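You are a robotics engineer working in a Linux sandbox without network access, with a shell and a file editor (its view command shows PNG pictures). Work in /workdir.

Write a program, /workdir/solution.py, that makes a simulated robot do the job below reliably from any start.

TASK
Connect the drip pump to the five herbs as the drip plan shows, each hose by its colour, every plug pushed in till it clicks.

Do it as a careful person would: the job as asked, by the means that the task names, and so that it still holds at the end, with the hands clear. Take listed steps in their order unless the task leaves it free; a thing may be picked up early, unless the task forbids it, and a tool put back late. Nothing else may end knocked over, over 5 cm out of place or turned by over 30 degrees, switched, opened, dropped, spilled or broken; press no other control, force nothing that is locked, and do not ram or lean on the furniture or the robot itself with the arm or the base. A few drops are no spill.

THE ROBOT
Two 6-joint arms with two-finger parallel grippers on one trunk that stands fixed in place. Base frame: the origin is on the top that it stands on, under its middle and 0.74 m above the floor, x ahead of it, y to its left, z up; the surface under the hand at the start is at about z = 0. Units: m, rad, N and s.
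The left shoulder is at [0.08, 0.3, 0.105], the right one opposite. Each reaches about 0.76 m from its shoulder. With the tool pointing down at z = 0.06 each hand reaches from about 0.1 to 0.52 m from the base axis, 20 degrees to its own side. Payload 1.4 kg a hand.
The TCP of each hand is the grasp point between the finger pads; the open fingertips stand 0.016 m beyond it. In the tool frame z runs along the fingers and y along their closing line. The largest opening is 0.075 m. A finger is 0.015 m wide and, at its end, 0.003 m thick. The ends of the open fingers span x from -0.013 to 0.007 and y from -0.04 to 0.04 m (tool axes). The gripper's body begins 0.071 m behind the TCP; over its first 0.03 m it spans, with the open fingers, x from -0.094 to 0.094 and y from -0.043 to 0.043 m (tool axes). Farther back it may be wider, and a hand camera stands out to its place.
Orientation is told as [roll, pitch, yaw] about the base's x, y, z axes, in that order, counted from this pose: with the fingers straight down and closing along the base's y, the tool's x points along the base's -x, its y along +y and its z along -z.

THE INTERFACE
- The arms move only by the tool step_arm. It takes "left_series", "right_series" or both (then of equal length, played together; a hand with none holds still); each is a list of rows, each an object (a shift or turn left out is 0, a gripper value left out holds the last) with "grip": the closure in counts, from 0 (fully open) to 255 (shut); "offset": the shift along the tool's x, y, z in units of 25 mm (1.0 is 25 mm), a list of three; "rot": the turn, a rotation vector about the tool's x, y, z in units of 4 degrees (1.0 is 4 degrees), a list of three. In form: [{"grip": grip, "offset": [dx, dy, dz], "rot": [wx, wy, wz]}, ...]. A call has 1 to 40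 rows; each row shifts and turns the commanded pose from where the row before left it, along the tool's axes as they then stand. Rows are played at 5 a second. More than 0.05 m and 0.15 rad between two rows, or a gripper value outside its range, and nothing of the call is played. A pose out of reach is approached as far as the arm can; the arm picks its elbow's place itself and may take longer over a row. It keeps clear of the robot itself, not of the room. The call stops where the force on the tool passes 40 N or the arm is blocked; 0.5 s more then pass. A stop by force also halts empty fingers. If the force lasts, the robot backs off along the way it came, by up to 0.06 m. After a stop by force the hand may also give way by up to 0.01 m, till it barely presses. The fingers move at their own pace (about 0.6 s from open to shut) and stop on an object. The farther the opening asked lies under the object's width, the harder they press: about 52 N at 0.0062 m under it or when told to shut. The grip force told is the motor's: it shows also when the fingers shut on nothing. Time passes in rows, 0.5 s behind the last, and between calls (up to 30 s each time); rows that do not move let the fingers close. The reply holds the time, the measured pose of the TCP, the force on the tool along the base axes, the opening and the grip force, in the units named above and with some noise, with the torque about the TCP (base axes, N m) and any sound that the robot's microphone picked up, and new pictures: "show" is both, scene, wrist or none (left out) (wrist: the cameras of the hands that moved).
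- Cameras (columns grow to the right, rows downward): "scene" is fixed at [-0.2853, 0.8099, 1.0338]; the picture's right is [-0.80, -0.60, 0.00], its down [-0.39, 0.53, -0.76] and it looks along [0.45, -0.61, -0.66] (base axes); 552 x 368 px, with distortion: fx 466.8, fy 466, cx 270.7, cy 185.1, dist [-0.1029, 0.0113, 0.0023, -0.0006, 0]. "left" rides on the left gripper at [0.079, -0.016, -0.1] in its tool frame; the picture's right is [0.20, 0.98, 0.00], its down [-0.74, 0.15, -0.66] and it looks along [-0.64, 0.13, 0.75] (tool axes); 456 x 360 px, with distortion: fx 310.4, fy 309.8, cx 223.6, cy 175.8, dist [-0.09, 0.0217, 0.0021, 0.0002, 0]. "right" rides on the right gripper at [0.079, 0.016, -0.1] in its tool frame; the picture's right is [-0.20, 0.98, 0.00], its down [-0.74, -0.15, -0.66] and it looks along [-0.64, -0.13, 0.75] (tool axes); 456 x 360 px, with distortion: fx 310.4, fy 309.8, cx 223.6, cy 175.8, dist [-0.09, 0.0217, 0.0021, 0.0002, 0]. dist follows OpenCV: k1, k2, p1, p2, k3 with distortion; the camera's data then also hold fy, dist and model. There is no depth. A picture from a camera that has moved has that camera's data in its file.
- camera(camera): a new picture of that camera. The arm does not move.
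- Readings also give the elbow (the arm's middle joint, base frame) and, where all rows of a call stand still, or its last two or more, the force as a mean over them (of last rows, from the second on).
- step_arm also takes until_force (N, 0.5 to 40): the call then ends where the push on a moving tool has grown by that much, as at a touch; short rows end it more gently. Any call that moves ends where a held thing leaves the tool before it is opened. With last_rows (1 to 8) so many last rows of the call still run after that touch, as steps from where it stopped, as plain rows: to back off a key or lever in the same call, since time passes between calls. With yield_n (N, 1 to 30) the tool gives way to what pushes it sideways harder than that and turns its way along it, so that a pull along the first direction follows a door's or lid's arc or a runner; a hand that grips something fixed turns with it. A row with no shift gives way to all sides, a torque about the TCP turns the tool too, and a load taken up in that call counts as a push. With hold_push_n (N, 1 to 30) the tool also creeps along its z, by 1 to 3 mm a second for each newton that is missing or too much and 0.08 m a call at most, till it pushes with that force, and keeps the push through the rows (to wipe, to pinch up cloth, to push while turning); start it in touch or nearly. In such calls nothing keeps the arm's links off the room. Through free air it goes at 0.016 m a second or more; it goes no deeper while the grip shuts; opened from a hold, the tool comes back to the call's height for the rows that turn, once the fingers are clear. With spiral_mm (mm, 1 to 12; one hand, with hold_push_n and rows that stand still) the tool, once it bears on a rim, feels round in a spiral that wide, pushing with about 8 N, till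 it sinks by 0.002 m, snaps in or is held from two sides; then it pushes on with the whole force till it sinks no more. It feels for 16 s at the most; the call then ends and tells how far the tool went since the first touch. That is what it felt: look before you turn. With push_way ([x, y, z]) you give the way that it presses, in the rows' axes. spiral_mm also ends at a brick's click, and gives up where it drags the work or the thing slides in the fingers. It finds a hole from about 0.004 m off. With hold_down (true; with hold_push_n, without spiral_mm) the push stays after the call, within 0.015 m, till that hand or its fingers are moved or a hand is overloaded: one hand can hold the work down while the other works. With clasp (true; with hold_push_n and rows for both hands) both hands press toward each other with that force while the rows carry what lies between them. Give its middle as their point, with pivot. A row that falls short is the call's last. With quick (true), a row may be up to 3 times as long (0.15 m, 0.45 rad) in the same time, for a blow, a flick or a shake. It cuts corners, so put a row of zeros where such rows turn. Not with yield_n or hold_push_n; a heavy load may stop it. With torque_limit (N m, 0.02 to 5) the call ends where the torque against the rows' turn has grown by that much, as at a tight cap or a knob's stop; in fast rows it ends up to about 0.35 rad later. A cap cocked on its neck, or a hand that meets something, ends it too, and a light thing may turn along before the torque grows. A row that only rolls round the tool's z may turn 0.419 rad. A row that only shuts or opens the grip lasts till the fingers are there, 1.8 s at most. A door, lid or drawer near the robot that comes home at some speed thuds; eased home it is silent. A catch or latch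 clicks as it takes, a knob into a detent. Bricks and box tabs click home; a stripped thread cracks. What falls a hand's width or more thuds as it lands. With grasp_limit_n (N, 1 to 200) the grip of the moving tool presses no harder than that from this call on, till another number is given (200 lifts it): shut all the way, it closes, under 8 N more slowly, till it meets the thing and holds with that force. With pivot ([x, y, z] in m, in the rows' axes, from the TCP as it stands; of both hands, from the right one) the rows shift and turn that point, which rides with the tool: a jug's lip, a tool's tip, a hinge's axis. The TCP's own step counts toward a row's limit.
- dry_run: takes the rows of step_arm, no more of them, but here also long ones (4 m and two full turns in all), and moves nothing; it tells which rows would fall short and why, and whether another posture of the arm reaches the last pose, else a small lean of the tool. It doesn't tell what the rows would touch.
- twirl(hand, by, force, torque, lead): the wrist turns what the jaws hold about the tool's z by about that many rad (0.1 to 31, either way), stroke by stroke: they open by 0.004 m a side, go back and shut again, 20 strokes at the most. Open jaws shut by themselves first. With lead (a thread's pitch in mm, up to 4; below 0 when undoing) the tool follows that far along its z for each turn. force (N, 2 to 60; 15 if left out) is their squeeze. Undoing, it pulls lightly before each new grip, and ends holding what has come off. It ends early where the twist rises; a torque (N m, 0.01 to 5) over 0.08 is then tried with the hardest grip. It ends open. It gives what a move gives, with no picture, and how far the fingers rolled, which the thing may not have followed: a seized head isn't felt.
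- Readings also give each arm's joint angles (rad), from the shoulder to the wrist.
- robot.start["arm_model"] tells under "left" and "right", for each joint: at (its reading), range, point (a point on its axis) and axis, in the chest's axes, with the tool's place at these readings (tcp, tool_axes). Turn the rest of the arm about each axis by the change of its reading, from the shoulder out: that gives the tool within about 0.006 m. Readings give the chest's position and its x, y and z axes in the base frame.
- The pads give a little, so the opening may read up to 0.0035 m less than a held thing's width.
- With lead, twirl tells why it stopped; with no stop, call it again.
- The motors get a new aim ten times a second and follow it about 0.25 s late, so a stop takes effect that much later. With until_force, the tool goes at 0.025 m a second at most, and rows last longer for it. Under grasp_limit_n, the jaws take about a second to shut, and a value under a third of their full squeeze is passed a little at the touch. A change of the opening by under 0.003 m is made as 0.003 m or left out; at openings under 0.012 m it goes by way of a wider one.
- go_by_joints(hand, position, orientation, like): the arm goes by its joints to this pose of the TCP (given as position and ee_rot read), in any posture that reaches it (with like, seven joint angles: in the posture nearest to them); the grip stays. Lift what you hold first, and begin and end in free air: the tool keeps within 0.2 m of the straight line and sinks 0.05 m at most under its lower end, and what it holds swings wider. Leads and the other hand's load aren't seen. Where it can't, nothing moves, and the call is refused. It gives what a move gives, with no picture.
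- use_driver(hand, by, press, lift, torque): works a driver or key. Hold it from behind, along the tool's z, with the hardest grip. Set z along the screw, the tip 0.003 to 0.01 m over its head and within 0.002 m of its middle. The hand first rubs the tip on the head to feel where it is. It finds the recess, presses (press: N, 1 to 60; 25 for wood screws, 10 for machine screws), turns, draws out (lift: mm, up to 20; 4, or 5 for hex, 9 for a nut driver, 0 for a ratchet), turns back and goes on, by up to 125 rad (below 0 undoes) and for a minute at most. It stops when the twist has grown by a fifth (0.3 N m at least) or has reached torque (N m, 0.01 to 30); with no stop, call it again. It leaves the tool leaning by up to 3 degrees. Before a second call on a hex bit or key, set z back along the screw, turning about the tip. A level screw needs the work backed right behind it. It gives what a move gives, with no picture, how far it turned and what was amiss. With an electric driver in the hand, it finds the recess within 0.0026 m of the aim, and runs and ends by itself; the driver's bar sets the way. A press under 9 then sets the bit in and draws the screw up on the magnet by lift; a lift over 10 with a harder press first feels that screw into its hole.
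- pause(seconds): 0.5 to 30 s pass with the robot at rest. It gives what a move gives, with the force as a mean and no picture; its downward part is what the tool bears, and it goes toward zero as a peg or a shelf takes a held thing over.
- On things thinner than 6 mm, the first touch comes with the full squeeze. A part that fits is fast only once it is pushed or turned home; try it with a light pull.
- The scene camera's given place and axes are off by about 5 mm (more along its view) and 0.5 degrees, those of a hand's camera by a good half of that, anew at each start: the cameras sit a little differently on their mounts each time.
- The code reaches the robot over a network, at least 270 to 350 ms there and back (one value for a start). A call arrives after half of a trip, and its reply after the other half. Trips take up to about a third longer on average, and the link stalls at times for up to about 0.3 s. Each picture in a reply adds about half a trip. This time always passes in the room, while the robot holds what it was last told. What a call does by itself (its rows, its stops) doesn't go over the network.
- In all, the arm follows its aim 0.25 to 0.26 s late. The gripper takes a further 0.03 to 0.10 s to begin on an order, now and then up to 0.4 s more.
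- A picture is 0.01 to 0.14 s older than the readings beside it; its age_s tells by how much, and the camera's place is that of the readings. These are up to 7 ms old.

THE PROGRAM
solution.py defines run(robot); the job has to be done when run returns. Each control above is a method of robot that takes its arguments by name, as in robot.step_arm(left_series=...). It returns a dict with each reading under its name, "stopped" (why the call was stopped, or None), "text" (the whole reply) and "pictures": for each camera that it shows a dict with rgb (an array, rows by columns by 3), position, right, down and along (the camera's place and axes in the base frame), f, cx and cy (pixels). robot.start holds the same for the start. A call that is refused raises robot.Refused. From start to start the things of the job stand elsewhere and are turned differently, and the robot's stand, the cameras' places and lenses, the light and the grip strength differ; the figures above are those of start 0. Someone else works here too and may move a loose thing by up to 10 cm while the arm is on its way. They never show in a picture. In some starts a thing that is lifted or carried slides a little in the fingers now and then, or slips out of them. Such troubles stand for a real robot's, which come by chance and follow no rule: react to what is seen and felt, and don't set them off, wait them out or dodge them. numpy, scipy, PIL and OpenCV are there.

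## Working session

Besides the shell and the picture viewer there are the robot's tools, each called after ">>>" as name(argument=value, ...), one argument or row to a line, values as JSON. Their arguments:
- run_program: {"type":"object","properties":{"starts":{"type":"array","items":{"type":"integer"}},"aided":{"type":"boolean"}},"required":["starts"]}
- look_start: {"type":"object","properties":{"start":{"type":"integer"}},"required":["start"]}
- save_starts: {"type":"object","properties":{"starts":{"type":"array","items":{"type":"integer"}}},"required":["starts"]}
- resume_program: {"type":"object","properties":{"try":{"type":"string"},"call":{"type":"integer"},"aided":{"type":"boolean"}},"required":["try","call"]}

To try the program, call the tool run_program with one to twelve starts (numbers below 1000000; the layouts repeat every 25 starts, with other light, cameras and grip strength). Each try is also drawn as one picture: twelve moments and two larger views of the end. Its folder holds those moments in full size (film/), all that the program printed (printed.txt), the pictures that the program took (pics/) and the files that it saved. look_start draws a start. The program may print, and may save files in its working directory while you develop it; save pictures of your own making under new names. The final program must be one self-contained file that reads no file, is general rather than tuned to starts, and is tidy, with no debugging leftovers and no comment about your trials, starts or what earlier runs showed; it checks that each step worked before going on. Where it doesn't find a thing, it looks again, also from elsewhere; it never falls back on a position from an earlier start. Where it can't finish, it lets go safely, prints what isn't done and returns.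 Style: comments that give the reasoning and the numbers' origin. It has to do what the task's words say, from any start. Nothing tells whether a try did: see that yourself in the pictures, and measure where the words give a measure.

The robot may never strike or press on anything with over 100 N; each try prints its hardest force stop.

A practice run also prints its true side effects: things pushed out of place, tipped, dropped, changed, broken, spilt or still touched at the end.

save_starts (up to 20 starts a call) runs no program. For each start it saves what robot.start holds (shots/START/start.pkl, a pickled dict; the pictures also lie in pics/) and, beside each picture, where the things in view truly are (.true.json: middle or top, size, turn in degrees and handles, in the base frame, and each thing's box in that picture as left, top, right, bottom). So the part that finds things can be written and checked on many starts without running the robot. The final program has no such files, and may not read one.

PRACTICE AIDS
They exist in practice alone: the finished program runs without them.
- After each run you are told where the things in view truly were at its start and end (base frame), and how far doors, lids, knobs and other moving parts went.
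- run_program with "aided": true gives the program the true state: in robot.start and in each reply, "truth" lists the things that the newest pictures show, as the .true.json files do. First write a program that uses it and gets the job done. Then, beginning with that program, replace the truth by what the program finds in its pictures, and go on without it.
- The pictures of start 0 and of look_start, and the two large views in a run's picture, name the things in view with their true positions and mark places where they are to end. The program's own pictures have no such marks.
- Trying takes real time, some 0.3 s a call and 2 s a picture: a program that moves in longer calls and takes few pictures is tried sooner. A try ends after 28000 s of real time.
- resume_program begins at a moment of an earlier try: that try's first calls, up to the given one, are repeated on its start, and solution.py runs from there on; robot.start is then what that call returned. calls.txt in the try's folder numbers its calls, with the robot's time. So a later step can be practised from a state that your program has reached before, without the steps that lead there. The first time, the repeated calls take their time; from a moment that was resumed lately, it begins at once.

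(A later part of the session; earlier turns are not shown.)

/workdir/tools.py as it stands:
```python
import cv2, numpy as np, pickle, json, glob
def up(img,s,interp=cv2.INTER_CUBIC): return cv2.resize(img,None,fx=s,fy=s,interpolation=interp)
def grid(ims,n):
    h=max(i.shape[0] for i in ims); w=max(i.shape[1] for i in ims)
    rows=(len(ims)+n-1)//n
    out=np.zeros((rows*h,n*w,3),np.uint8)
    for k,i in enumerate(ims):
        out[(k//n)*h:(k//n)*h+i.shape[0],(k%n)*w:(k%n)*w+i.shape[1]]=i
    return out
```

```bash
cd /workdir && cat src/80_job.py
```

```text
# ---------------------------------------------------------------------------- the job

# Left-hand poses (x, y, z, yaw and tilt in degrees), mirrored for the right hand, that show the
# table and the sockets with every joint in several positions. The first three have open fingers.
SURVEY = [(0.20, 0.20, 0.12, -50, 6), (0.20, 0.30, 0.10, -30, 0), (0.22, 0.36, 0.08, 17, 0),
          (0.20, 0.30, 0.15, 10, 15), (0.32, 0.30, 0.08, 0, 40), (0.26, 0.20, 0.13, -35, 15),
          (0.17, 0.12, 0.19, -65, 20), (0.26, -0.04, 0.08, -60, 38), (0.26, 0.00, 0.14, -5, 20),
          (0.32, 0.04, 0.08, 0, 40), (0.22, 0.04, 0.14, 45, 12), (0.27, 0.27, 0.10, 55, 30)]
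# Places to look at when a plug isn't where it was expected; each view covers about 0.3 m.
SEARCH = [np.array([x, y, 0.0]) for x in (0.33, 0.18) for y in (-0.44, -0.22, 0.0, 0.22, 0.44)]


class Job:
    def __init__(self, robot):
        self.rig = Rig(robot)
        self.hands = [Hand(self.rig, arm) for arm in self.rig.arms]
        self.plan = {}
        self.expected = {}      # for each socket of the plan: where its plug was last seen or taken
        self.clicked = set()    # the sockets whose plugs were heard to click

    @property
    def panel(self):
        return self.rig.panel

    # ------------------------------------------------------------------ looking

    def survey(self):
        """Calibrate both arms and find the panel; returns the plugs seen."""
        rig, views = self.rig, []
        for arm in rig.arms:            # the hands start over the racks, close to the plan's board
            rig.slide(arm, np.array([0.27, 0.28 * arm.side, 0.16]), hand_axes(0, np.radians(12)), rest=2)
            rig.reset_aim(arm)
            print("lag", np.round((arm.command - arm.q) * 1000))  #DBG
        for arm in rig.arms:
            rig.tag = "survey"  #DBG
            for i, (x, y, z, yaw, tilt) in enumerate(SURVEY):
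                q, _ = arm.reach(np.array([x, y * arm.side, z]),
                                 hand_axes(np.radians(yaw) * arm.side, np.radians(tilt)))
                views.append(rig.travel(arm, q, 0.07, grip=OPEN if i < 3 else SHUT, rest=2, look=True))
            colours = [view.table_colour() for view in views if view.arm is arm]
            arm.table_colour = np.median([colour for colour in colours if colour is not None], axis=0)
        adjustment = Adjustment(rig.arms, views, rig.panel)
        errors = adjustment.run()
        print("fit", np.round(errors, 2), adjustment.panel.middle, adjustment.panel.yaw)  #DBG
        rig.panel = adjustment.panel
        return adjustment.plugs

    def read_plan(self):
        self.rig.tag = "plan"  #DBG
        for tilt, aside in ((59, 0.18), (56, 0.18), (62, 0.18), (59, 0.12)):
            for arm in sorted(self.rig.arms, key=lambda arm: arm.parked):
                # From up here the whole plan fits between the fingertips and the picture's edge.
                place = np.array([0.2, self.panel.middle[1] + aside * arm.side, 0.38])
                q, _ = arm.reach(place, hand_axes(-2.4 * aside * arm.side, np.radians(tilt)))
                plan = read_plan(self.rig.travel(arm, q, grip=SHUT, rest=2, look=True), self.panel)
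                if plan:
                    return plan
        raise Trouble("the drip plan could not be read")

    def views_of(self, place):
        """Pictures of a place from above, each from another side."""
        rig = self.rig
        for arm in sorted(rig.arms, key=lambda arm: arm.parked):
            bearing = arm.bearing(place)
            for yaw in (0.6 * bearing, 0.6 * bearing + 0.9 * arm.side, 0.6 * bearing - 0.9 * arm.side):
                # This puts the place 0.3 m from the camera, just short of the open fingertips.
                axes = hand_axes(yaw, np.radians(10))
                q, miss = arm.reach(place * [1, 1, 0] - 0.07 * heading(yaw) + 0.15 * UP, axes)
                if miss < 0.02 and rig.clearance(arm, q, 0.075)[0] > 0.02:
                    rig.tag = "find"  #DBG
                    rig.park(rig.other(arm))
                    path = rig.route(arm, q)
                    if path:
                        yield rig.follow(arm, path, grip=OPEN, rest=1, look=True)

    def loose_plugs(self, view, index):
        """The plugs on the table that may be the one for this socket, the likeliest first."""
        colour, other = self.hose_of(index)
        plugs = [plug for plug in find_plugs(view, colour, self.panel) if self.panel.gap(plug.place) > 0]
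        if other in self.panel.seated:      # seen from above, a seated plug seems to lie on the table
            seated = self.panel.socket(other) - np.outer([0.005, 0.025], self.panel.inward)
            width = 2 * BARREL_R * view.focal / np.linalg.norm(seated[0] - view.place)
            plugs = [plug for plug in plugs
                     if np.linalg.norm(view.project(seated) - plug.pixel, axis=1).min() > width]
        else:
            plugs = [plug for plug in plugs if np.linalg.norm(plug.place - self.expected[index])
                     < np.linalg.norm(plug.place - self.expected[other])]
        return sorted(plugs, key=lambda plug: np.linalg.norm(plug.place - self.expected[index])
                      + 0.1 * (3 - plug.barrel - plug.pin - plug.collar))

    def find(self, index):
        """The loose plug for a socket, as it lies now; None if it isn't on the table."""
        def sightings(place, count):
            for _, view in zip(range(count), self.views_of(place)):
                yield from self.loose_plugs(view, index)[:1]

        expected = self.expected[index]
        places = sorted(SEARCH, key=lambda place: np.linalg.norm(place - expected))
        for place, count in [(expected, 3)] + [(place, 1) for place in places]:
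            plug = next(sightings(place, count), None)
            if plug and not (plug.whole and plug.range < 0.38):     # too far off to tell its way
                self.expected[index] = plug.place
                plug = next(sightings(plug.place, 3), None)
            if plug:
                self.expected[index] = plug.place
                print("  found", show(plug), "match %.2f %.2f %.2f" % (plug.barrel, plug.pin, plug.collar), "moved %.0f" % (1000 * np.linalg.norm(plug.place - expected)))  #DBG
                return plug
        return None

    # ------------------------------------------------------------------ planning

    def hose_of(self, index):
        """The colour that belongs in a socket, and the socket of that hose's other end."""
        return next((colour, sum(ends) - index) for colour, ends in self.plan.items() if index in ends)

    def grasps(self, plug, hands, tilts, rolls, **options):
        """Hands and grasps that can take a plug, in the order of these rolls (degrees) and tilts.
        Next to the panel or to an arm's foot the hand has to lean away."""
        for roll in np.radians([way * roll for roll in rolls for way in ((1, -1) if roll else (1,))]):
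            for tilt in tilts:
                grasp = Grasp.planned(tilt, roll, **options)
                for hand in sorted(hands, key=lambda hand: hand.arm.parked):
                    if hand.can_get_to(grasp, plug):
                        yield hand, grasp

    def choose(self, plug, index, setbacks):
        """A hand and grasp for a plug, the spot to take it to, and whether that hand goes on from
        there to the socket. For that it has to reach the socket and take the plug from behind."""
        servers = [hand for hand in self.hands if hand.serves(index)]
        others = [hand for hand in self.hands if hand not in servers]
        tilts = [STEEP, STEEP / 3, TILT][::-1 if setbacks % 2 else 1]
        fallback = None
        for rolls in ([0, 12], [22, 30]):
            for hands, reverse in ((servers, False), (others, False), (servers, True), (others, True)):
                for hand, grasp in itertools.islice(self.grasps(plug, hands, tilts, rolls, reverse=reverse), 1):
                    onward = hand in servers and not reverse
                    spot = (self.regrasp_spot(hand, plug) if onward
                            else self.handover_spot(hand, grasp, plug, index, servers))
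                    if spot:
                        return hand, grasp, spot, onward
                    fallback = fallback or (hand, grasp)
        if fallback:                    # at least nearer to the socket
            nearer = Plug(plug.colour, self.panel.socket(index) - 0.17 * self.panel.inward, plug.axis)
            return *fallback, self.resting_spot(*fallback, nearer), False
        return None

    def spots(self, colour, near, yaw, view=None):
        """Places and headings on the open table, within the tether's reach. First come those nearest
        to a place and to yaw(places), and on which a view shows no other hose."""
        places = np.array([(x, y, BARREL_R) for x in np.arange(0.18, 0.35, 0.015)
                           for y in np.arange(-0.48, 0.49, 0.015)])
        places = places[self.rig.within_tether(places, 0.05)]
        yaws = np.radians(np.arange(-135, 136, 15))
        # A turn by 0.1 rad counts like a shift by 0.01 m, and a hose in the way like 0.2 m.
        cost = (np.linalg.norm(places - near, axis=1)[:, None]
                + 0.1 * np.abs(wrap(yaws - np.reshape(yaw(places), (-1, 1)))))
        if view and len(places):
            taken = np.max([shade for name, shade in view.shades.items() if name != colour], axis=0)
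            taken = cv2.GaussianBlur(taken, (0, 0), 0.01 * view.focal / 0.28)
            for along in (-0.018, 0, 0.018):
                points = places[:, None] + along * heading(yaws, 0 * yaws).T
                pixels = view.project(points.reshape(-1, 3)).reshape(*cost.shape, 2).astype(np.float32)
                cost += 0.4 * cv2.remap(taken, pixels, None, cv2.INTER_LINEAR, borderValue=0.15)
        tried = []
        for i, k in zip(*np.unravel_index(np.argsort(cost, axis=None), cost.shape)):
            if not any(k == j and np.linalg.norm(places[i] - place) < 0.04 for place, j in tried):
                tried.append((places[i], k))
                yield Plug(colour, places[i], heading(yaws[k]))

    def regrasp_spot(self, hand, plug):
        """Where a hand can take a plug anew, with the wrist well inside its range."""
        return next((spot for spot in self.spots(plug.colour, plug.place, lambda _: plug.yaw, plug.view)
                     if hand.twist(spot.place, spot.yaw) < np.radians(60)
                     and all(hand.posture(Grasp.planned(tilt), spot, 0.02) is not None for tilt in (TILT, STEEP))), None)

    def handover_spot(self, hand, grasp, plug, index, servers):
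        """Where a hand can leave a plug for one that seats it. Once let go, the plug turns to point
        away from the hose's other end, give or take the 25 degrees left here of the wrist's 110."""
        def away(places):
            return np.arctan2(*(places - self.expected[self.hose_of(index)[1]]).T[1::-1])

        for spot in self.spots(plug.colour, self.panel.socket(index) - 0.17 * self.panel.inward, away, plug.view):
            sprung = Plug(plug.colour, spot.place, heading(away(spot.place)))
            takers = [server for server in servers if server.twist(spot.place, sprung.yaw) < np.radians(85)]
            if (takers and abs(wrap(spot.yaw - sprung.yaw)) < np.radians(50)
                    and hand.posture(grasp.upright(), spot, 0.015) is not None
                    and any(taker.posture(Grasp.planned(STEEP), sprung, 0.015) is not None for taker in takers)):
                return spot
        return None

    def resting_spot(self, hand, grasp, plug):
        """The spot nearest to a place and heading where a hand can lay down what it holds."""
        for spot in self.spots(plug.colour, plug.place, lambda _: plug.yaw):
            if hand.posture(grasp.upright(), spot, 0.02) is not None:
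                return spot
        raise Trouble(f"there is no room to lay the {plug.colour} hose down")

    # ------------------------------------------------------------------ doing

    def tether(self, index):
        """Keep the hand within the hose's length of its other end, if that is plugged in."""
        other = self.hose_of(index)[1]
        anchor = self.panel.socket(other) - 0.04 * self.panel.inward
        self.rig.tether = (anchor, HOSE_LENGTH + 0.02) if other in self.panel.seated else None

    def moved(self, index, place):
        """Note that a plug was taken to this place, drawing its hose's other end after it."""
        other = self.hose_of(index)[1]
        self.expected[index] = place
        span = self.expected[other] - place
        if other not in self.panel.seated:
            self.expected[other] = place + span * min(1.0, 0.42 / np.linalg.norm(span))

    def tug(self, index, plug):
        """Draw a plug that can't be taken, or isn't on the table, into the open by its hose."""
        colour, other = self.hose_of(index)
        end = plug.place if plug else self.expected[index]

        def holds(view, near, hands):
            """Ways to take the hose, the nearest to a place first."""
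            stretches = [s for s in find_hose(view, colour, self.panel)
                         if np.linalg.norm([s.place - end, s.place - self.expected[other]], axis=1).min() > 0.05]
            for stretch in sorted(stretches, key=lambda s: np.linalg.norm(s.place - near)):
                for way in (stretch.axis, -stretch.axis):
                    stretch = Plug(colour, stretch.place, way)
                    for hand, grasp in self.grasps(stretch, hands, np.radians([15]), [0, 12], depth=HOSE_R):
                        yield hand, grasp, stretch

        for share in (0.2, 0.55, 0.2, 0.8):
            view = next(self.views_of(end + share * (self.expected[other] - end)), None)
            hold = next(holds(view, end, self.hands), None) if view else None
            # Where a hose arches, it seems to lie elsewhere till the camera is in line with it.
            for _ in range(3 if hold else 0):
                hand, grasp, stretch = hold
                print("  tug", hand.arm.name, show(stretch), showg(grasp))  #DBG
                hold = next((h for h in holds(hand.hover(grasp, stretch), stretch.place, [hand])
                             if h[2].axis @ stretch.axis > 0.5), None)
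                if not hold:
                    break
                if np.linalg.norm(hold[2].place - stretch.place) < 0.02:
                    return self.draw(*hold, end, index)
        raise Trouble(f"the {colour} hose cannot be reached")

    def draw(self, hand, grasp, stretch, end, index):
        rig, arm = self.rig, hand.arm
        tail = np.linalg.norm(stretch.place - end)
        # Toward the robot and along the hose, so that the plug has to follow.
        ideal = stretch.shifted(0.06 * (stretch.place - end) / tail - 0.15 * self.panel.inward)
        self.tether(index)
        if rig.tether:                  # only the hose that is seen to be there can be counted on
            anchor, length = rig.tether
            rig.tether = anchor, min(length, np.linalg.norm(stretch.place - anchor) + 0.07)
        spot = self.resting_spot(hand, grasp, ideal)
        rig.tag = "hose"  #DBG
        hand.approach(grasp, stretch, 0.018)
        rig.look(arm)  #DBG
        hand.approach(grasp, stretch, 0)
        hand.squeeze(LIGHT / 2)         # a hose that is held fast then runs through the fingers
        print("   gap", arm.opening, "to", show(spot))  #DBG
        if not 0.6 * 2 * HOSE_R < arm.opening < 1.4 * 2 * HOSE_R:
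            raise Trouble(f"the fingers did not close on the {stretch.colour} hose alone")
        hand.grasp = grasp
        hand.put_down(spot, 0.05)
        self.moved(index, spot.place + tail * (end - spot.place) / np.linalg.norm(end - spot.place) * [1, 1, 0])

    def pick_up(self, hand, grasp, plug, index):
        """Look at a plug once more from close by, as it may have been moved meanwhile, and take it."""
        view = hand.hover(grasp, plug)
        seen = [p for p in self.loose_plugs(view, index)
                if np.linalg.norm(p.place - plug.place) < 0.03 and abs(p.axis @ plug.axis) > 0.8]
        print("   seen", [show(p) for p in seen])  #DBG
        if seen:
            plug = Plug(plug.colour, seen[0].place, seen[0].axis * np.sign(seen[0].axis @ plug.axis))
        if not grasp.reverse:           # this also finds white, which may not show in the hand's shadow
            fit = fit_plug(view, plug, np.array([0.003, 0.0015 if seen else 0.003, 0.0015, 0.08, 0.08]))
            print("   fit ", show(fit), hand.truth(view, fit))  #DBG
            if fit.quality > 0.38:
                plug, seen = fit, True
        if not seen:
            raise Trouble(f"the {plug.colour} plug is not where it was seen")
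        hand.pick(grasp, plug)

    def fetch(self, index, setbacks):
        """Bring a loose plug to its socket, or at least to where it is easier to take."""
        plug = self.find(index)
        self.tether(index)
        way = self.choose(plug, index, setbacks) if plug and setbacks % 3 < 2 else None
        self.rig.tether = None
        if not way:
            return self.tug(index, plug)
        hand, grasp, spot, onward = way
        print("  take", hand.arm.name, showg(grasp), "regrasp" if onward else "hand over", show(spot), "t %.0f" % self.rig.reply["time"])  #DBG
        self.pick_up(hand, grasp, plug, index)
        self.tether(index)
        self.moved(index, spot.place)
        if not onward:
            return hand.put_down(spot)
        hand.regrasp(spot)
        self.moved(index, self.panel.socket(index) - 0.06 * self.panel.inward)
        socket = hand.insert(plug.colour, index)
        self.panel.seated[index] = plug.colour
        # Push fits take up to 25 N. More than 21 N takes a flatter hand than the table allows.
        if hand.push(socket, (4, 10, 16, 21)):
            self.clicked.add(index)
            hand.let_go()
        elif hand.press_home(plug.colour, index):
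            self.clicked.add(index)

    def standing_out(self, index):
        """Look at a socket: how far its plug is short of home, or None if it holds no such plug."""
        panel, colour = self.panel, self.hose_of(index)[0]
        plug = Plug(colour, panel.socket(index) - (BARREL_HALF + DETENT / 2) * panel.inward, panel.inward)
        for hand in sorted(self.hands, key=lambda hand: hand.arm.parked):
            if hand.serves(index):
                view = hand.hover(Grasp.planned(), plug, 0.075)
                self.rig.log[-1]["tag"] = "check"  #DBG
                seen = fit_plug(view, plug, np.array([0.002, 0.002, 0.0004, 0.02, 0.01]))
                share = PlugPatch(view, colour, seen.place).match(seen.place, seen.axis)[0]
                print("  check", index, show(seen), "out %.1f share %.2f" % ((panel.gap(seen.place) - BARREL_HALF) * 1000, share), hand.truth(view, seen))  #DBG
                print("    ring q %.2f" % fit_sockets(view, panel, panel.socket(index)[None], np.array([0.002, 0.002, 0.001]))[1])  #DBG
                if seen.quality > 0.5 or seen.quality > 0.35 and share > 0.5:
                    return panel.gap(seen.place) - BARREL_HALF
        return None

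    def finish_plug(self, index, setbacks):
        """Push home a plug that sits in its hole without having clicked, with each hand in turn."""
        colour, out = self.hose_of(index)[0], self.standing_out(index)
        if out is None:
            del self.panel.seated[index]
            raise Trouble(f"the {colour} plug has dropped out of its socket")
        hands = [hand for hand in self.hands if hand.serves(index)]
        # One that looks home and has withstood the hardest push has clicked unheard.
        if not (setbacks and out < DETENT / 3 or hands[setbacks % len(hands)].press_home(colour, index)):
            raise Trouble(f"the {colour} plug does not click")
        self.clicked.add(index)

    def empty_hands(self, index):
        """After trouble: lay down what is held, away from the panel, and open the fingers."""
        for hand in self.hands:
            try:
                if hand.grasp and hand.holds_plug() and index not in self.panel.seated:
                    hand.draw_back()
                    plug = hand.grasp.plug(self.hose_of(index)[0], hand.arm.pose)
                    spot = self.resting_spot(hand, hand.resting(), plug)
                    self.moved(index, spot.place)
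                    hand.put_down(spot)
            except Trouble as trouble:
                print(f"Letting go where the hand is: {trouble}.")
            try:
                if hand.grasp or not hand.arm.parked and hand.arm.opening < AJAR - 0.002:
                    hand.let_go()
            except Trouble as trouble:
                print(f"The hand could not be lifted: {trouble}.")
        self.rig.tether = None

    def seat(self, index):
        print("socket", index, self.hose_of(index)[0], "t %.0f" % self.rig.reply["time"])  #DBG
        setbacks = 0
        for _ in range(8):
            if index in self.clicked:
                return
            try:
                (self.finish_plug if index in self.panel.seated else self.fetch)(index, setbacks)
                setbacks = 0
            except Trouble as trouble:
                print(f"Trying again: {trouble}.")
                setbacks += 1
                self.empty_hands(index)

    def check(self):
        """Hoses that cross may have pulled on plugs that were seated before."""
        for index in sorted(self.clicked, key=lambda index: SOCKETS[index]):
            out = self.standing_out(index)
            if out is None or out > DETENT / 2:
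                self.clicked.remove(index)
            if out is None:
                del self.panel.seated[index]

    def run(self):
        plugs = self.survey()
        print("plugs", [show(p) for p in plugs])  #DBG
        self.plan = self.read_plan()
        for colour, (outlet, pot) in self.plan.items():
            # The end that lies toward the pot's side goes to the pot, so the hose makes no loop.
            side = np.sign(SOCKETS[pot]) * self.panel.left
            ends = sorted((plug for plug in plugs if plug.colour == colour), key=lambda p: p.place @ side)
            places = [plug.place for plug in ends]
            if not ends:
                places = [np.array([0.3, 0, 0]) + reach * side for reach in (-0.22, 0.22)]
            elif np.linalg.norm(places[0] - places[-1]) < 0.2:      # one end only: the hose runs back
                places = sorted([places[0], places[0] - HOSE_LENGTH * np.sign(ends[0].axis @ side) * side],
                                key=lambda place: place @ side)
            self.expected.update({outlet: places[0], pot: places[-1]})
        # Hoses next to the panel go first, before seated ones hang over them.
        hoses = sorted(self.plan.values(), key=lambda ends: min(self.panel.gap(self.expected[i]) for i in ends))
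        for _ in range(ROUNDS):
            for outlet, pot in hoses:
                self.seat(pot)
                self.seat(outlet)
            self.check()
            if len(self.clicked) == 2 * len(hoses):
                break
        for arm in self.rig.arms:
            self.rig.park(arm)


ROUNDS = 2


def run(robot):
    job = Job(robot)
    try:
        job.run()
    finally:  #DBG
        builtins.print("clicked", sorted(job.clicked), "seated", sorted(job.panel.seated), "t %.0f" % job.rig.reply["time"])  #DBG
        pickle.dump((robot.start, job.rig.log), open("log.pkl", "wb"))  #DBG
```

```bash
cd /workdir && grep -vE "^(     F|      settle|   (expect|ring|now))" runs/025_start4/dbg.txt | cut -c1-170 | head -150
```

```text
lag [ 1.  0. -1.  1.  2.  1.]
lag [-1. -0. -0.  0.  1. -1.]
fit [0.43 0.34] [ 0.42386964 -0.05093362  0.05      ] -0.0006171303502811412
plugs ['green [310. 131.   9.] yaw 69 pitch 0.0 q 0.00', 'red [ 358. -233.    8.] yaw -91 pitch 0.0 q 0.00', 'yellow [166. 297.   8.] yaw 92 pitch 0.0 q 0.00', 'white [ 1
plan [(np.int32(271), np.int32(60), np.int32(264), np.int32(36))] [(np.int32(215), np.int32(200), np.int32(128), np.int32(26)), (np.int32(462), np.int32(198), np.int32(12
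socket 6 red t 114
  found red [378. 233.   8.] yaw 88 pitch 0.0 q 0.00 match 0.91 0.37 0.48 moved 1
  take left seat [-0.5  0.  15.5] tilt 22.0 skew 0.0 roll -12 regrasp red [300. 315.   8.] yaw 60 pitch 0.0 q 0.00 t 122
   seen ['red [377. 233.   8.] yaw 88 pitch 0.0 q 0.00']
   fit  red [377. 233.   8.] yaw 87 pitch -2.5 q 0.58 ERR [ 0.  1. -0.] pitch -2.5
   near red [377. 232.   8.] yaw 87 pitch -1.0 q 0.59
   miss [-0.6 -0.2 -0.3]
   caged red [300. 321.  11.] yaw 68 pitch -0.1 q 0.44 moved [4.  0.7 3.1] turned 8 gap 0.0191 ERR [0. 0. 3.] pitch -0.1
   caged red [299. 319.  12.] yaw 74 pitch 0.0 q 0.52 moved [-2.1  0.5  3.8] turned 14 gap 0.0193 ERR [-3. -3.  4.] pitch 0.0
   miss [-0.9 -0.9  0.2]
   in hand seat [-0.3 -0.4 14.8] tilt 41.8 skew 0.3 roll 0 q 0.44 turned 1.9 q 0.46 ERR [-5. -1.  2.] pitch -0.9
   spiral None tip [-5.6  4.  -6.8] twist [ 0.3 12.3 -1.2] F [-5. -0. -2.] 
   slid? q 0.38 -> 0.43 [ 6.2  0.3 -2.7]
   in hand seat [-2.8  0.3 20.9] tilt 41.8 skew -0.2 roll 0 q 0.43 turned 4.1 q 0.45 ERR [ 2. -1. -3.] pitch -10.6
   spiral sank tip [  6.7   2.3 -10. ] twist [ 0.7 10.4 -1.1] F [-2. -0.  1.] 
   slid? q 0.38 -> 0.42 [ 5.7  0.4 -3.4]
   in hand seat [ 0.7  0.1 17. ] tilt 41.6 skew 0.4 roll 0 q 0.38 turned 2.9 q 0.41 ERR [-3. -2. -4.] pitch -12.9
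   spiral sank tip [ 2.2  2.2 -9.2] twist [ 1.8 10.2 -1. ] F [-2.  0.  1.] 
Trying again: the red plug does not find its hole.
  found red [345. 270.   8.] yaw 48 pitch 0.0 q 0.00 match 0.89 0.40 0.38 moved 45
  take left seat [-1.3  0.  16. ] tilt 41.0 skew 0.0 roll 0 regrasp red [330. 285.   8.] yaw 45 pitch 0.0 q 0.00 t 246
   seen ['red [344. 270.   8.] yaw 48 pitch 0.0 q 0.00']
   fit  red [344. 270.   8.] yaw 47 pitch -2.2 q 0.60 ERR [ 1.  2. -1.] pitch -2.2
   near red [345. 270.   8.] yaw 47 pitch -1.3 q 0.60
   miss [ 0.1 -0.6 -0.5]
   caged red [325. 282.  11.] yaw 47 pitch 0.1 q 0.42 moved [-4.8  0.9  2.7] turned 2 gap 0.0191 ERR [-2. -3.  3.] pitch 0.1
   caged red [330. 286.  11.] yaw 53 pitch 0.1 q 0.46 moved [6.7 0.4 2.8] turned 8 gap 0.0191 ERR [-1. -3.  3.] pitch 0.1
   miss [ 0.8 -0.2 -0.3]
   slid? q 0.33 -> 0.34 [ 0.4 -0.7  0.9]
   in hand seat [-2.  -0.7 16.1] tilt 40.8 skew 0.7 roll 0 q 0.33 turned 0.5 q 0.33 ERR [-8. -2.  2.] pitch -0.8
Trying again: the red plug sits badly in the fingers.
  found red [352. 263.   8.] yaw 47 pitch 0.0 q 0.00 match 0.88 0.37 0.38 moved 39
  tug left red [311. 219.   3.] yaw 41 pitch -0.0 q 0.00 seat [-0.4  0.  14.9] tilt 15.0 skew 0.0 roll 0
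   gap 0.0199 to red [180. 180.   8.] yaw 45 pitch 0.0 q 0.00
Trying again: the fingers did not close on the red hose alone.
  found red [349. 268.   8.] yaw 51 pitch 0.0 q 0.00 match 0.89 0.36 0.39 moved 6
  take left seat [-1.3  0.  16. ] tilt 41.0 skew 0.0 roll 0 regrasp red [330. 285.   8.] yaw 45 pitch 0.0 q 0.00 t 316
   seen ['red [348. 269.   8.] yaw 51 pitch 0.0 q 0.00']
   fit  red [348. 269.   8.] yaw 49 pitch -1.8 q 0.59 ERR [ 1.  3. -0.] pitch -1.8
   near red [349. 269.   8.] yaw 49 pitch -1.0 q 0.60
   miss [-0.5 -1.   0. ]
   caged red [325. 279.  11.] yaw 48 pitch -0.1 q 0.40 moved [-5.5  0.7  3. ] turned 3 gap 0.0191 ERR [-4. -6.  3.] pitch -0.1
   caged red [330. 285.  12.] yaw 47 pitch -0.6 q 0.47 moved [8.  0.9 4.5] turned 2 gap 0.0191 ERR [-3. -8.  4.] pitch -0.6
   miss [ 0.4 -0.8 -0.6]
   gap 0.0115
Trying again: the fingers did not close on the red plug alone.
  found red [340. 301.   8.] yaw 63 pitch 0.0 q 0.00 match 0.88 0.38 0.38 moved 19
  take left seat [-1.3  0.  13.4] tilt 22.0 skew 0.0 roll 0 regrasp red [315. 315.   8.] yaw 45 pitch 0.0 q 0.00 t 350
   seen ['red [339. 300.   8.] yaw 63 pitch 0.0 q 0.00']
   fit  red [340. 300.   7.] yaw 62 pitch -1.3 q 0.58 ERR [ 2.  1. -1.] pitch -1.3
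   near red [339. 300.   7.] yaw 62 pitch -0.8 q 0.57
   miss [-0.3 -0.2 -0.4]
   caged red [314. 312.  12.] yaw 51 pitch -0.1 q 0.49 moved [-1.6  0.1  4. ] turned 6 gap 0.0193 ERR [-1. -2.  4.] pitch -0.1
   caged red [318. 317.  12.] yaw 41 pitch -0.4 q 0.40 moved [6.7 0.9 4.4] turned -4 gap 0.0193 ERR [ 1. -8.  4.] pitch -0.4
   miss [-0.1 -0.6  0.9]
   gap 0.0122
Trying again: the fingers did not close on the red plug alone.
  found red [328. 334.   8.] yaw 67 pitch 0.0 q 0.00 match 0.88 0.38 0.46 moved 23
  tug left red [306. 283.   3.] yaw 60 pitch -0.0 q 0.00 seat [-0.4  0.  14.9] tilt 15.0 skew 0.0 roll 0
   gap 0.0153 to red [180. 225.   8.] yaw 60 pitch 0.0 q 0.00
Trying again: the fingers did not close on the red hose alone.
  found red [317. 340.   8.] yaw 72 pitch 0.0 q 0.00 match 0.89 0.44 0.40 moved 12
  take left seat [-1.3  0.  13.4] tilt 22.0 skew 0.0 roll 0 regrasp red [300. 345.   8.] yaw 60 pitch 0.0 q 0.00 t 410
   seen ['red [316. 339.   8.] yaw 73 pitch 0.0 q 0.00']
   fit  red [316. 340.   8.] yaw 71 pitch -1.1 q 0.56 ERR [ 1.  3. -1.] pitch -1.1
   near red [316. 341.   8.] yaw 71 pitch 0.0 q 0.56
   miss [ 3.3  0.1 -0.2]
   caged red [299. 343.  12.] yaw 62 pitch -0.2 q 0.47 moved [-4.   1.1  3.8] turned 2 gap 0.0193 ERR [-0. -1.  4.] pitch -0.2
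   caged red [300. 346.  12.] yaw 70 pitch -0.1 q 0.49 moved [3.3 1.8 4.5] turned 10 gap 0.0193 ERR [-1. -5.  4.] pitch -0.1
   miss [ 0.6 -0.2  1.1]
   slid? q 0.38 -> 0.40 [ 5.9  0.3 -0.5]
   in hand seat [-2.6 -0.3 15.2] tilt 40.7 skew 0.5 roll 0 q 0.38 turned 3.6 q 0.39 ERR [-6. -0.  2.] pitch -0.7
   spiral None tip [ -7.6   2.8 -10. ] twist [ 0.5 11.7 -1. ] F [ 4. -2.  1.] 
   slid? q 0.35 -> 0.37 [ 4.7  0.2 -1.6]
   in hand seat [-1.7 -0.3 15.9] tilt 40.5 skew 0.1 roll 0 q 0.35 turned 5.8 q 0.38 ERR [-6. -1. -1.] pitch -11.6
Trying again: the red plug sits badly in the fingers.
  found red [354. 282.   8.] yaw 43 pitch 0.0 q 0.00 match 0.89 0.39 0.42 moved 58
  take left seat [-1.3  0.  16. ] tilt 41.0 skew 0.0 roll 0 regrasp red [315. 270.   8.] yaw 45 pitch 0.0 q 0.00 t 488
   seen ['red [353. 283.   8.] yaw 43 pitch 0.0 q 0.00']
   fit  red [354. 284.   7.] yaw 43 pitch -1.9 q 0.62 ERR [ 2.  3. -1.] pitch -1.9
   near red [355. 282.   8.] yaw 42 pitch -1.2 q 0.60
   miss [-0.2  0.2 -0.2]
   caged red [317. 271.  11.] yaw 40 pitch -0.1 q 0.44 moved [ 2.5 -0.4  3.2] turned -5 gap 0.0187 ERR [-1. -5.  3.] pitch -0.1
   caged red [320. 276.  11.] yaw 39 pitch -0.2 q 0.41 moved [5.7 1.1 3. ] turned -6 gap 0.0187 ERR [ 2. -2.  3.] pitch -0.2
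   miss [-1.7  0.4 -1.3]
   slid? q 0.40 -> 0.42 [5.2 0.1 0.7]
   in hand seat [-0.  -0.7 16.1] tilt 41.5 skew 0.4 roll 0 q 0.40 turned -1.7 q 0.40 ERR [-4. -1.  1.] pitch -1.0
   spiral None tip [ -6.1   0.9 -11.1] twist [-0.4 12.4 -1.4] F [ 3. -2.  1.] 
   slid? q 0.39 -> 0.42 [ 5.9  0.1 -1.3]
   in hand seat [ 0.5 -0.2 17.5] tilt 41.2 skew 0.2 roll 0 q 0.39 turned 5.8 q 0.42 ERR [-3. -1. -3.] pitch -12.3
Trying again: the red plug sits badly in the fingers.
socket 2 red t 564
  found red [ 313. -133.    8.] yaw -59 pitch 0.0 q 0.00 match 0.90 0.28 0.49 moved 66
  take left seat [-1.3  0.  13.4] tilt 22.0 skew 0.0 roll 0 regrasp red [ 330. -120.    8.] yaw -60 pitch 0.0 q 0.00 t 568
   seen ['red [ 312. -134.    8.] yaw -59 pitch 0.0 q 0.00']
   fit  red [ 313. -134.    8.] yaw -58 pitch -2.3 q 0.62 ERR [ 0. -5. -0.] pitch -0.3
   near red [ 315. -134.   10.] yaw -59 pitch -2.0 q 0.63
   miss [ 2.  -1.7 -4.2]
   caged red [ 328. -117.   11.] yaw -58 pitch -0.3 q 0.47 moved [-5.5  0.   2.8] turned 2 gap 0.0189 ERR [1. 0. 3.] pitch 1.7
   caged red [ 327. -118.   11.] yaw -62 pitch -0.1 q 0.48 moved [ 1.2 -1.2  3.5] turned -2 gap 0.0189 ERR [ 1. -2.  3.] pitch 1.9
   miss [0.2 0.5 1.4]
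   slid? q 0.43 -> 0.44 [4.9 0.9 0.8]
   in hand seat [-1.7  0.6 13.9] tilt 41.6 skew -0.1 roll 0 q 0.43 turned 0.0 q 0.44 ERR [ 0. -1.  1.] pitch 0.8
   spiral sank tip [ 8.3  0.7 -1.5] twist [ 2.6  8.2 -2.5] F [ 1. -1.  0.] 
  check 2 red [411. -51.  50.] yaw -1 pitch 0.4 q 0.57 out -1.2 share 0.91 ERR [ 2. -1.  0.] pitch -0.6
    ring q 0.32
```

```bash
cd /workdir && cat dev/pics.py dev/replay.py && python dev/pics.py 025_start4 near,caged,low 4 0:12
```

```text
exec(open('/workdir/dev/replay.py').read())
import sys
run=sys.argv[1]; tags=sys.argv[2].split(','); n=int(sys.argv[3]) if len(sys.argv)>3 else 4
sel=eval('slice(%s)'%sys.argv[4]) if len(sys.argv)>4 else slice(None)
start,log=load(run)
ims=[]
for i,r in enumerate(log):
    for name,p in r['pictures'].items():
        if r['tag'] in tags and name!='scene':
            im=np.ascontiguousarray(p['rgb'][::-1,::-1])
            cv2.putText(im,f"{i} {r['tag']} {name[0]}",(5,15),0,0.5,(255,255,0),1); ims.append(im)
ims=ims[sel]
print(len(ims)); save('p',grid(ims,n))
import os
os.environ['OMP_NUM_THREADS']='1'
import glob, pickle, numpy as np, cv2
exec(''.join(open(f).read() for f in sorted(glob.glob('/workdir/src/[1-9]*.py'))))
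print=builtins.print
from tools import up, grid
def load(run):
    start, log = pickle.load(open(f'/workdir/runs/{run}/log.pkl','rb'))
    return start, log
def view_of(start, r, name, cal=None, tab=None):
    arm = Arm(start, name); k = 0 if name=='left' else 1
    arm.note(r); arm.calibration = r['cals'][k] if cal is None else cal[k]
    arm.table_colour = r['tabs'][k] if tab is None else tab[k]
    return View(r['pictures'][name], arm)
def save(name, img): cv2.imwrite('/workdir/tmp/'+name+'.png', np.ascontiguousarray(img[...,::-1]))
def draw_plug(v, im, p, s, origin, col=(255,0,255), held=False):
    si=p.place-v.place; sw=np.cross(si,p.axis)
    along, radius, angle, barrel, _ = plug_outline(np.linalg.norm(sw)/max(si@p.axis,1e-3),held); sw/=np.linalg.norm(sw)
    radius=radius*np.where(barrel,0.96,1)
    out=np.outer(np.cos(angle),np.cross(sw,p.axis))+np.outer(np.sin(angle),sw)
    for u in v.project(np.vstack([p.place+np.outer(along,p.axis)+out*radius[:,None],p.place+PIN_END*p.axis])):
        cv2.circle(im,tuple(np.round((u-origin+0.5)*s-0.5).astype(int)),1,col,-1)
def draw_ring(v, im, c, P, s, origin, col=(0,255,255)):
    a=np.radians(np.arange(0,360,20))
    for r in (0.0085,0.0035):
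        for u in v.project(c+r*(np.outer(np.cos(a),P.left)+np.outer(np.sin(a),UP))):
            cv2.circle(im,tuple(np.round((u-origin+0.5)*s-0.5).astype(int)),1,col,-1)
def crop_at(v, pt, w=55, h=50, s=3.5):
    c=np.clip(v.project(pt)[0].astype(int),[w,h],[v.width-w,v.height-h])
    im=v.rgb[c[1]-h:c[1]+h,c[0]-w:c[0]+w]
    return up(np.clip(255*(im/v.arm.table_colour*0.55)**0.8,0,255).astype(np.uint8),s), c-[w,h]
def label(im,t):
    im=np.ascontiguousarray(im[::-1,::-1]); cv2.putText(im,t,(5,15),0,0.5,(255,255,0),1); return im
np.set_printoptions(suppress=True,linewidth=200)Traceback (most recent call last):
  File "/workdir/dev/pics.py", line 4, in <module>
    sel=eval('slice(%s)'%sys.argv[4]) if len(sys.argv)>4 else slice(None)
        ~~~~^^^^^^^^^^^^^^^^^^^^^^^^^
  File "<string>", line 1
    slice(0:12)
           ^
SyntaxError: invalid syntax
```

```bash
cd /workdir && cat src/10_head.py src/20_arm.py
```

```text
"""Connect the drip pump to the herbs as the drip plan shows.

The arms' readings are off by degrees, so the program first calibrates each arm against what
its hand camera sees. It then reads the plan and takes the plugs one by one: find, grasp, line
up with the socket in the hand camera, push till it clicks, check.

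Units are m, rad and N. "True" poses are calibrated ones; "read" poses are the robot's own.
"""
import itertools
import pickle  #DBG

import cv2
import numpy as np
from scipy.optimize import least_squares
from scipy.spatial.transform import Rotation

import builtins  #DBG
def print(*a): builtins.print(*a, file=open("dbg.txt", "a"))  #DBG
UP = np.array([0.0, 0.0, 1.0])

# The parts' sizes, measured in calibrated hand-camera pictures.
BARREL_R, BARREL_HALF = 0.008, 0.014    # a plug's coloured barrel; its middle is the plug's origin
PIN_R, PIN_END = 0.003, 0.026           # the brass pin ahead of it
COLLAR_R, COLLAR_END = 0.004, 0.0218    # the black collar behind it
HOSE_R, HOSE_LENGTH = 0.003, 0.43
SOCKET_Z, PANEL_TOP = 0.050, 0.10       # pump and racks stand in one row, their fronts flush
# Places along that row, to the left of the pump's middle: outlets 1 to 5, then the six pots.
OUTLETS = [0.08, 0.04, 0.0, -0.04, -0.08]
POTS = [0.38, 0.28, 0.18, -0.18, -0.28, -0.38]
SOCKETS = np.array(OUTLETS + POTS)

# Hose colours as (log R/G, log B/G) once the grey table is made neutral; brass reads as yellow.
CHROMA = {"red": (1.15, -0.12), "green": (-0.35, -0.68), "blue": (-0.5, 0.45),
          "yellow": (0.2, -1.0)}
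COLOURS = list(CHROMA) + ["white"]

# A finger's front edge slopes by 42 degrees. With the hand leaning back that much from the plug,
# the finger stays behind the barrel's front and the hand's body clears the pump's tank.
TILT = np.radians(41)


class Trouble(Exception):
    """A step did not work out; the caller decides whether to try again."""


# ---------------------------------------------------------------------------- geometry

POINTING_DOWN = np.diag([-1.0, 1.0, -1.0])


def turn(vector):
    return cv2.Rodrigues(np.asarray(vector, float))[0]


def turn_vector(matrix):
    return Rotation.from_matrix(matrix).as_rotvec()


def wrap(angle):
    return (angle + np.pi) % (2 * np.pi) - np.pi


def heading(yaw, pitch=0.0):
    return np.array([np.cos(yaw) * np.cos(pitch), np.sin(yaw) * np.cos(pitch), np.sin(pitch)])


def hand_axes(yaw, tilt, roll=0.0):
    """Tool axes with the fingers tilted from straight down toward yaw, rolled about that heading."""
    return turn(yaw * UP) @ turn([roll, 0, 0]) @ turn([0, -tilt, 0]) @ POINTING_DOWN


class Panel:
    """The common front of the pump and the racks."""

    def __init__(self, x, y, yaw):
        self.middle = np.array([x, y, SOCKET_Z])
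        self.yaw = yaw
        self.inward = heading(yaw)
        self.left = heading(yaw + np.pi / 2)
        self.seated = {}                # the colour of the plug in each socket that has one

    def socket(self, index):
        return self.middle + np.multiply.outer(SOCKETS[index], self.left)

    def gap(self, points):
        """How far points lie in front of the panel."""
        return (self.middle - points) @ self.inward

    def clearance(self, points):
        """Distance to the panel, to the tank and plants (9 mm behind it, 0.19 m high) and to the
        plan's board (0.1 m behind it)."""
        gap, z = self.gap(points), points[..., 2]
        return np.min([np.maximum(gap, z - PANEL_TOP), np.maximum(gap + 0.009, z - 0.19),
                       gap + 0.1], axis=0)

    def plug_clearance(self, points):
        """Distance to the seated plugs, which stand out by 0.045 m with the hose's stiff end."""
        ahead = np.maximum(self.gap(points) - 0.045 + BARREL_R, 0)
        return min((np.linalg.norm([ahead, (points - self.socket(index)) @ self.left,
                                    points[:, 2] - SOCKET_Z], axis=0).min() - BARREL_R
                    for index in self.seated), default=1.0)


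# ---------------------------------------------------------------------------- arms

class Arm:
    """One arm's kinematics, calibration and latest readings."""

    JOINTS = [0, 1, 3, 4, 5, 6]         # the readings' third joint is a dummy
    # The calibration, as prior and spread: six joint offsets, a shift of the whole arm, the
    # camera's shift and turn on its mount, and for the wrist's pitch and yaw the sag per N m and
    # the play that the hand's weight takes up.
    PRIOR = np.r_[np.zeros(15), np.radians([0.4, 1.0, 1.0, 0.5])]
    SPREAD = np.r_[np.radians([0.7, 0.5, 1.2, 2.5, 2.5, 3.0]), 0.012, 0.006, 0.006,
                   [0.003] * 3, np.radians([0.3] * 3), np.radians([0.2, 0.5, 0.3, 0.2])]
    # Measured: the joints give like springs (N m per rad), and friction makes each trail its
    # command by a fixed angle.
    STIFFNESS = np.array([250, 250, 250, 15, 17, 15])
    FRICTION = np.array([0.0007, 0.002, 0.0015, 0.007, 0.007, 0.007])
    # Under a push the wrist's pitch and yaw bend further than they read (rad per N m).
    FLEX = np.radians([0, 0, 0, 0.25, 0.7, 0])

    def __init__(self, start, name):
        self.name = name
        self.side = 1 if name == "left" else -1
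        model, chest = start["arm_model"][name], np.array(start["chest position"])
        self.zero = np.array(model["at"])[self.JOINTS]
        self.limits = np.array(model["range"])[self.JOINTS]
        self.points = np.array(model["point"])[self.JOINTS] + chest
        axes = np.array(model["axis"])[self.JOINTS]
        self.axes = axes / np.linalg.norm(axes, axis=1, keepdims=True)
        self.tcp = np.array(model["tcp"]) + chest
        self.tool = Rotation.from_matrix(np.array(model["tool_axes"]).T).as_matrix()
        self.calibration = self.PRIOR.copy()
        self.table_colour = None
        self.parked = False
        self.note(start)
        self.aim_at_reading()

    def aim_at_reading(self):
        self.command, self.aim = self.q, self.read      # as joints, and as the pose rows start from
        self.slack = np.zeros(6)        # how far each joint trails its command through friction

    def note(self, reply):
        self.opening = reply[self.name + "_finger_gap"]
        self.read = (np.array(reply[self.name + "_position"]),
                     Rotation.from_euler("xyz", reply[self.name + "_ee_rot"]).as_matrix()
                     @ POINTING_DOWN)
        # The pose is told more finely than the joints, so these are refined to agree with it.
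        q = np.array(reply[self.name + "_joint angles"])[self.JOINTS]
        miss, jacobian = self.miss(q, *self.read)
        self.q = q + np.linalg.solve(jacobian.T @ jacobian + 2e-5 * np.eye(6), jacobian.T @ miss)
        self.force = np.array(reply.get(self.name + "_mean force", reply[self.name + "_ft_force"]))  #DBG

    def chain(self, q):
        """The TCP's place and axes, and a point on and the direction of each joint's axis."""
        axes, shift = np.eye(3), np.zeros(3)
        points, directions = np.empty((6, 3)), np.empty((6, 3))
        for i in range(6):
            points[i], directions[i] = axes @ self.points[i] + shift, axes @ self.axes[i]
            axes = axes @ turn(self.axes[i] * (q[i] - self.zero[i]))
            shift = points[i] - axes @ self.points[i]
        return axes @ self.tcp + shift, axes @ self.tool, points, directions

    def wrist_load(self, q):
        """The weight's torque on the wrist's pitch and yaw joints, from rough link masses."""
        place, axes, points, directions = self.chain(q)
        masses = np.array([0.45, 0.4, 0.6])
        centres = np.array([(points[3] + points[4]) / 2, points[5], place + axes @ [-0.04, 0, -0.11]])
        return np.array([np.cross(masses[j - 3:] @ (centres[j - 3:] - points[j]), -9.8 * UP)
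                         @ directions[j] for j in (3, 4)])

    @staticmethod
    def joint_error(load, calibration):
        error = calibration[:6].copy()
        error[3:5] += calibration[15:17] * load + calibration[17:19] * np.tanh(load / 0.05)
        return error

    def true_pose(self, q):
        place, axes, _, _ = self.chain(q + self.joint_error(self.wrist_load(q), self.calibration))
        return place + self.calibration[6:9], axes

    @property
    def pose(self):
        return self.true_pose(self.q)

    def miss(self, q, place, axes):
        """What posture q lacks of a pose, and the Jacobian; turns count with a lever of 0.1 m."""
        at, now, points, directions = self.chain(q)
        return (np.r_[place - at, 0.1 * turn_vector(axes @ now.T)],
                np.vstack([np.cross(directions, at - points).T, 0.1 * directions.T]))

    def solve(self, place, axes, q, margin=0.04):
        """Joint readings that give this true pose, or come nearest to it, and the miss left."""
        q = np.array(q, float)
        low, high = self.limits[:, 0] + margin, self.limits[:, 1] - margin
        low[2] = 0.3                    # a straight elbow is a singularity
        for step in range(40):
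            if step % 3 == 0:
                error = self.joint_error(self.wrist_load(q), self.calibration)
            miss, jacobian = self.miss(q + error, place - self.calibration[6:9], axes)
            pull = jacobian.T @ miss
            jacobian[:, ((q <= low) & (pull < 0)) | ((q >= high) & (pull > 0))] = 0
            change = np.linalg.solve(jacobian.T @ jacobian + 2e-5 * np.eye(6), jacobian.T @ miss)
            size = np.abs(change).max()
            q = np.clip(q + change * 0.5 / max(size, 0.5), low, high)
            if size < 2e-4 and step % 3 == 0:
                break
        return q, np.linalg.norm(miss)

    def bearing(self, place):
        return np.arctan2(place[1] - self.points[0, 1], place[0] - self.points[0, 0])

    def reach(self, place, axes):
        """As solve, from a posture that faces the place with the wrist turned toward the goal."""
        bearing, forward = self.bearing(place), axes[:, 2] - axes[:, 0]
        twist = wrap(np.arctan2(forward[1], forward[0]) - bearing)
        return self.solve(place, axes, [bearing * self.axes[0, 2], 0.3, 1.7, 1.0, 1.57,
                                        np.clip(twist * self.side, -2, 2)])

    def outline(self, q, opening):
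        """Points on the hand's outline: the fingertips first, then the rest."""
        place, axes, points, directions = self.chain(
            q + self.joint_error(self.wrist_load(q), self.calibration))
        half = opening / 2
        corners = [(0.007, half + 0.003, 0.016), (-0.005, half + 0.003, 0.016),
                   (-0.025, half + 0.008, -0.009), (-0.049, half + 0.014, -0.027),
                   (0.007, half + 0.012, -0.02), (0.007, 0.043, -0.06), (0.01, 0.043, -0.09),
                   (-0.09, 0.043, -0.06), (-0.094, 0.043, -0.1), (-0.075, 0.03, -0.19)]
        local = [(x, s * y, z) for x, y, z in corners for s in (1, -1)]
        # The camera is a 25 mm cube on a stalk.
        local += [(0.085 + x, y - 0.017 * self.side, -0.105 + z)
                  for x, z in ((0.015, 0.012), (0.015, -0.015)) for y in (-0.013, 0.013)]
        # The wrist's yaw motor sticks out 0.055 m along its axis.
        motor = points[4] + 0.055 * self.side * directions[4] + 0.03 * np.r_[np.eye(3), -np.eye(3)]
        return np.vstack([place + np.array(local) @ axes.T, motor]) + self.calibration[6:9]
```

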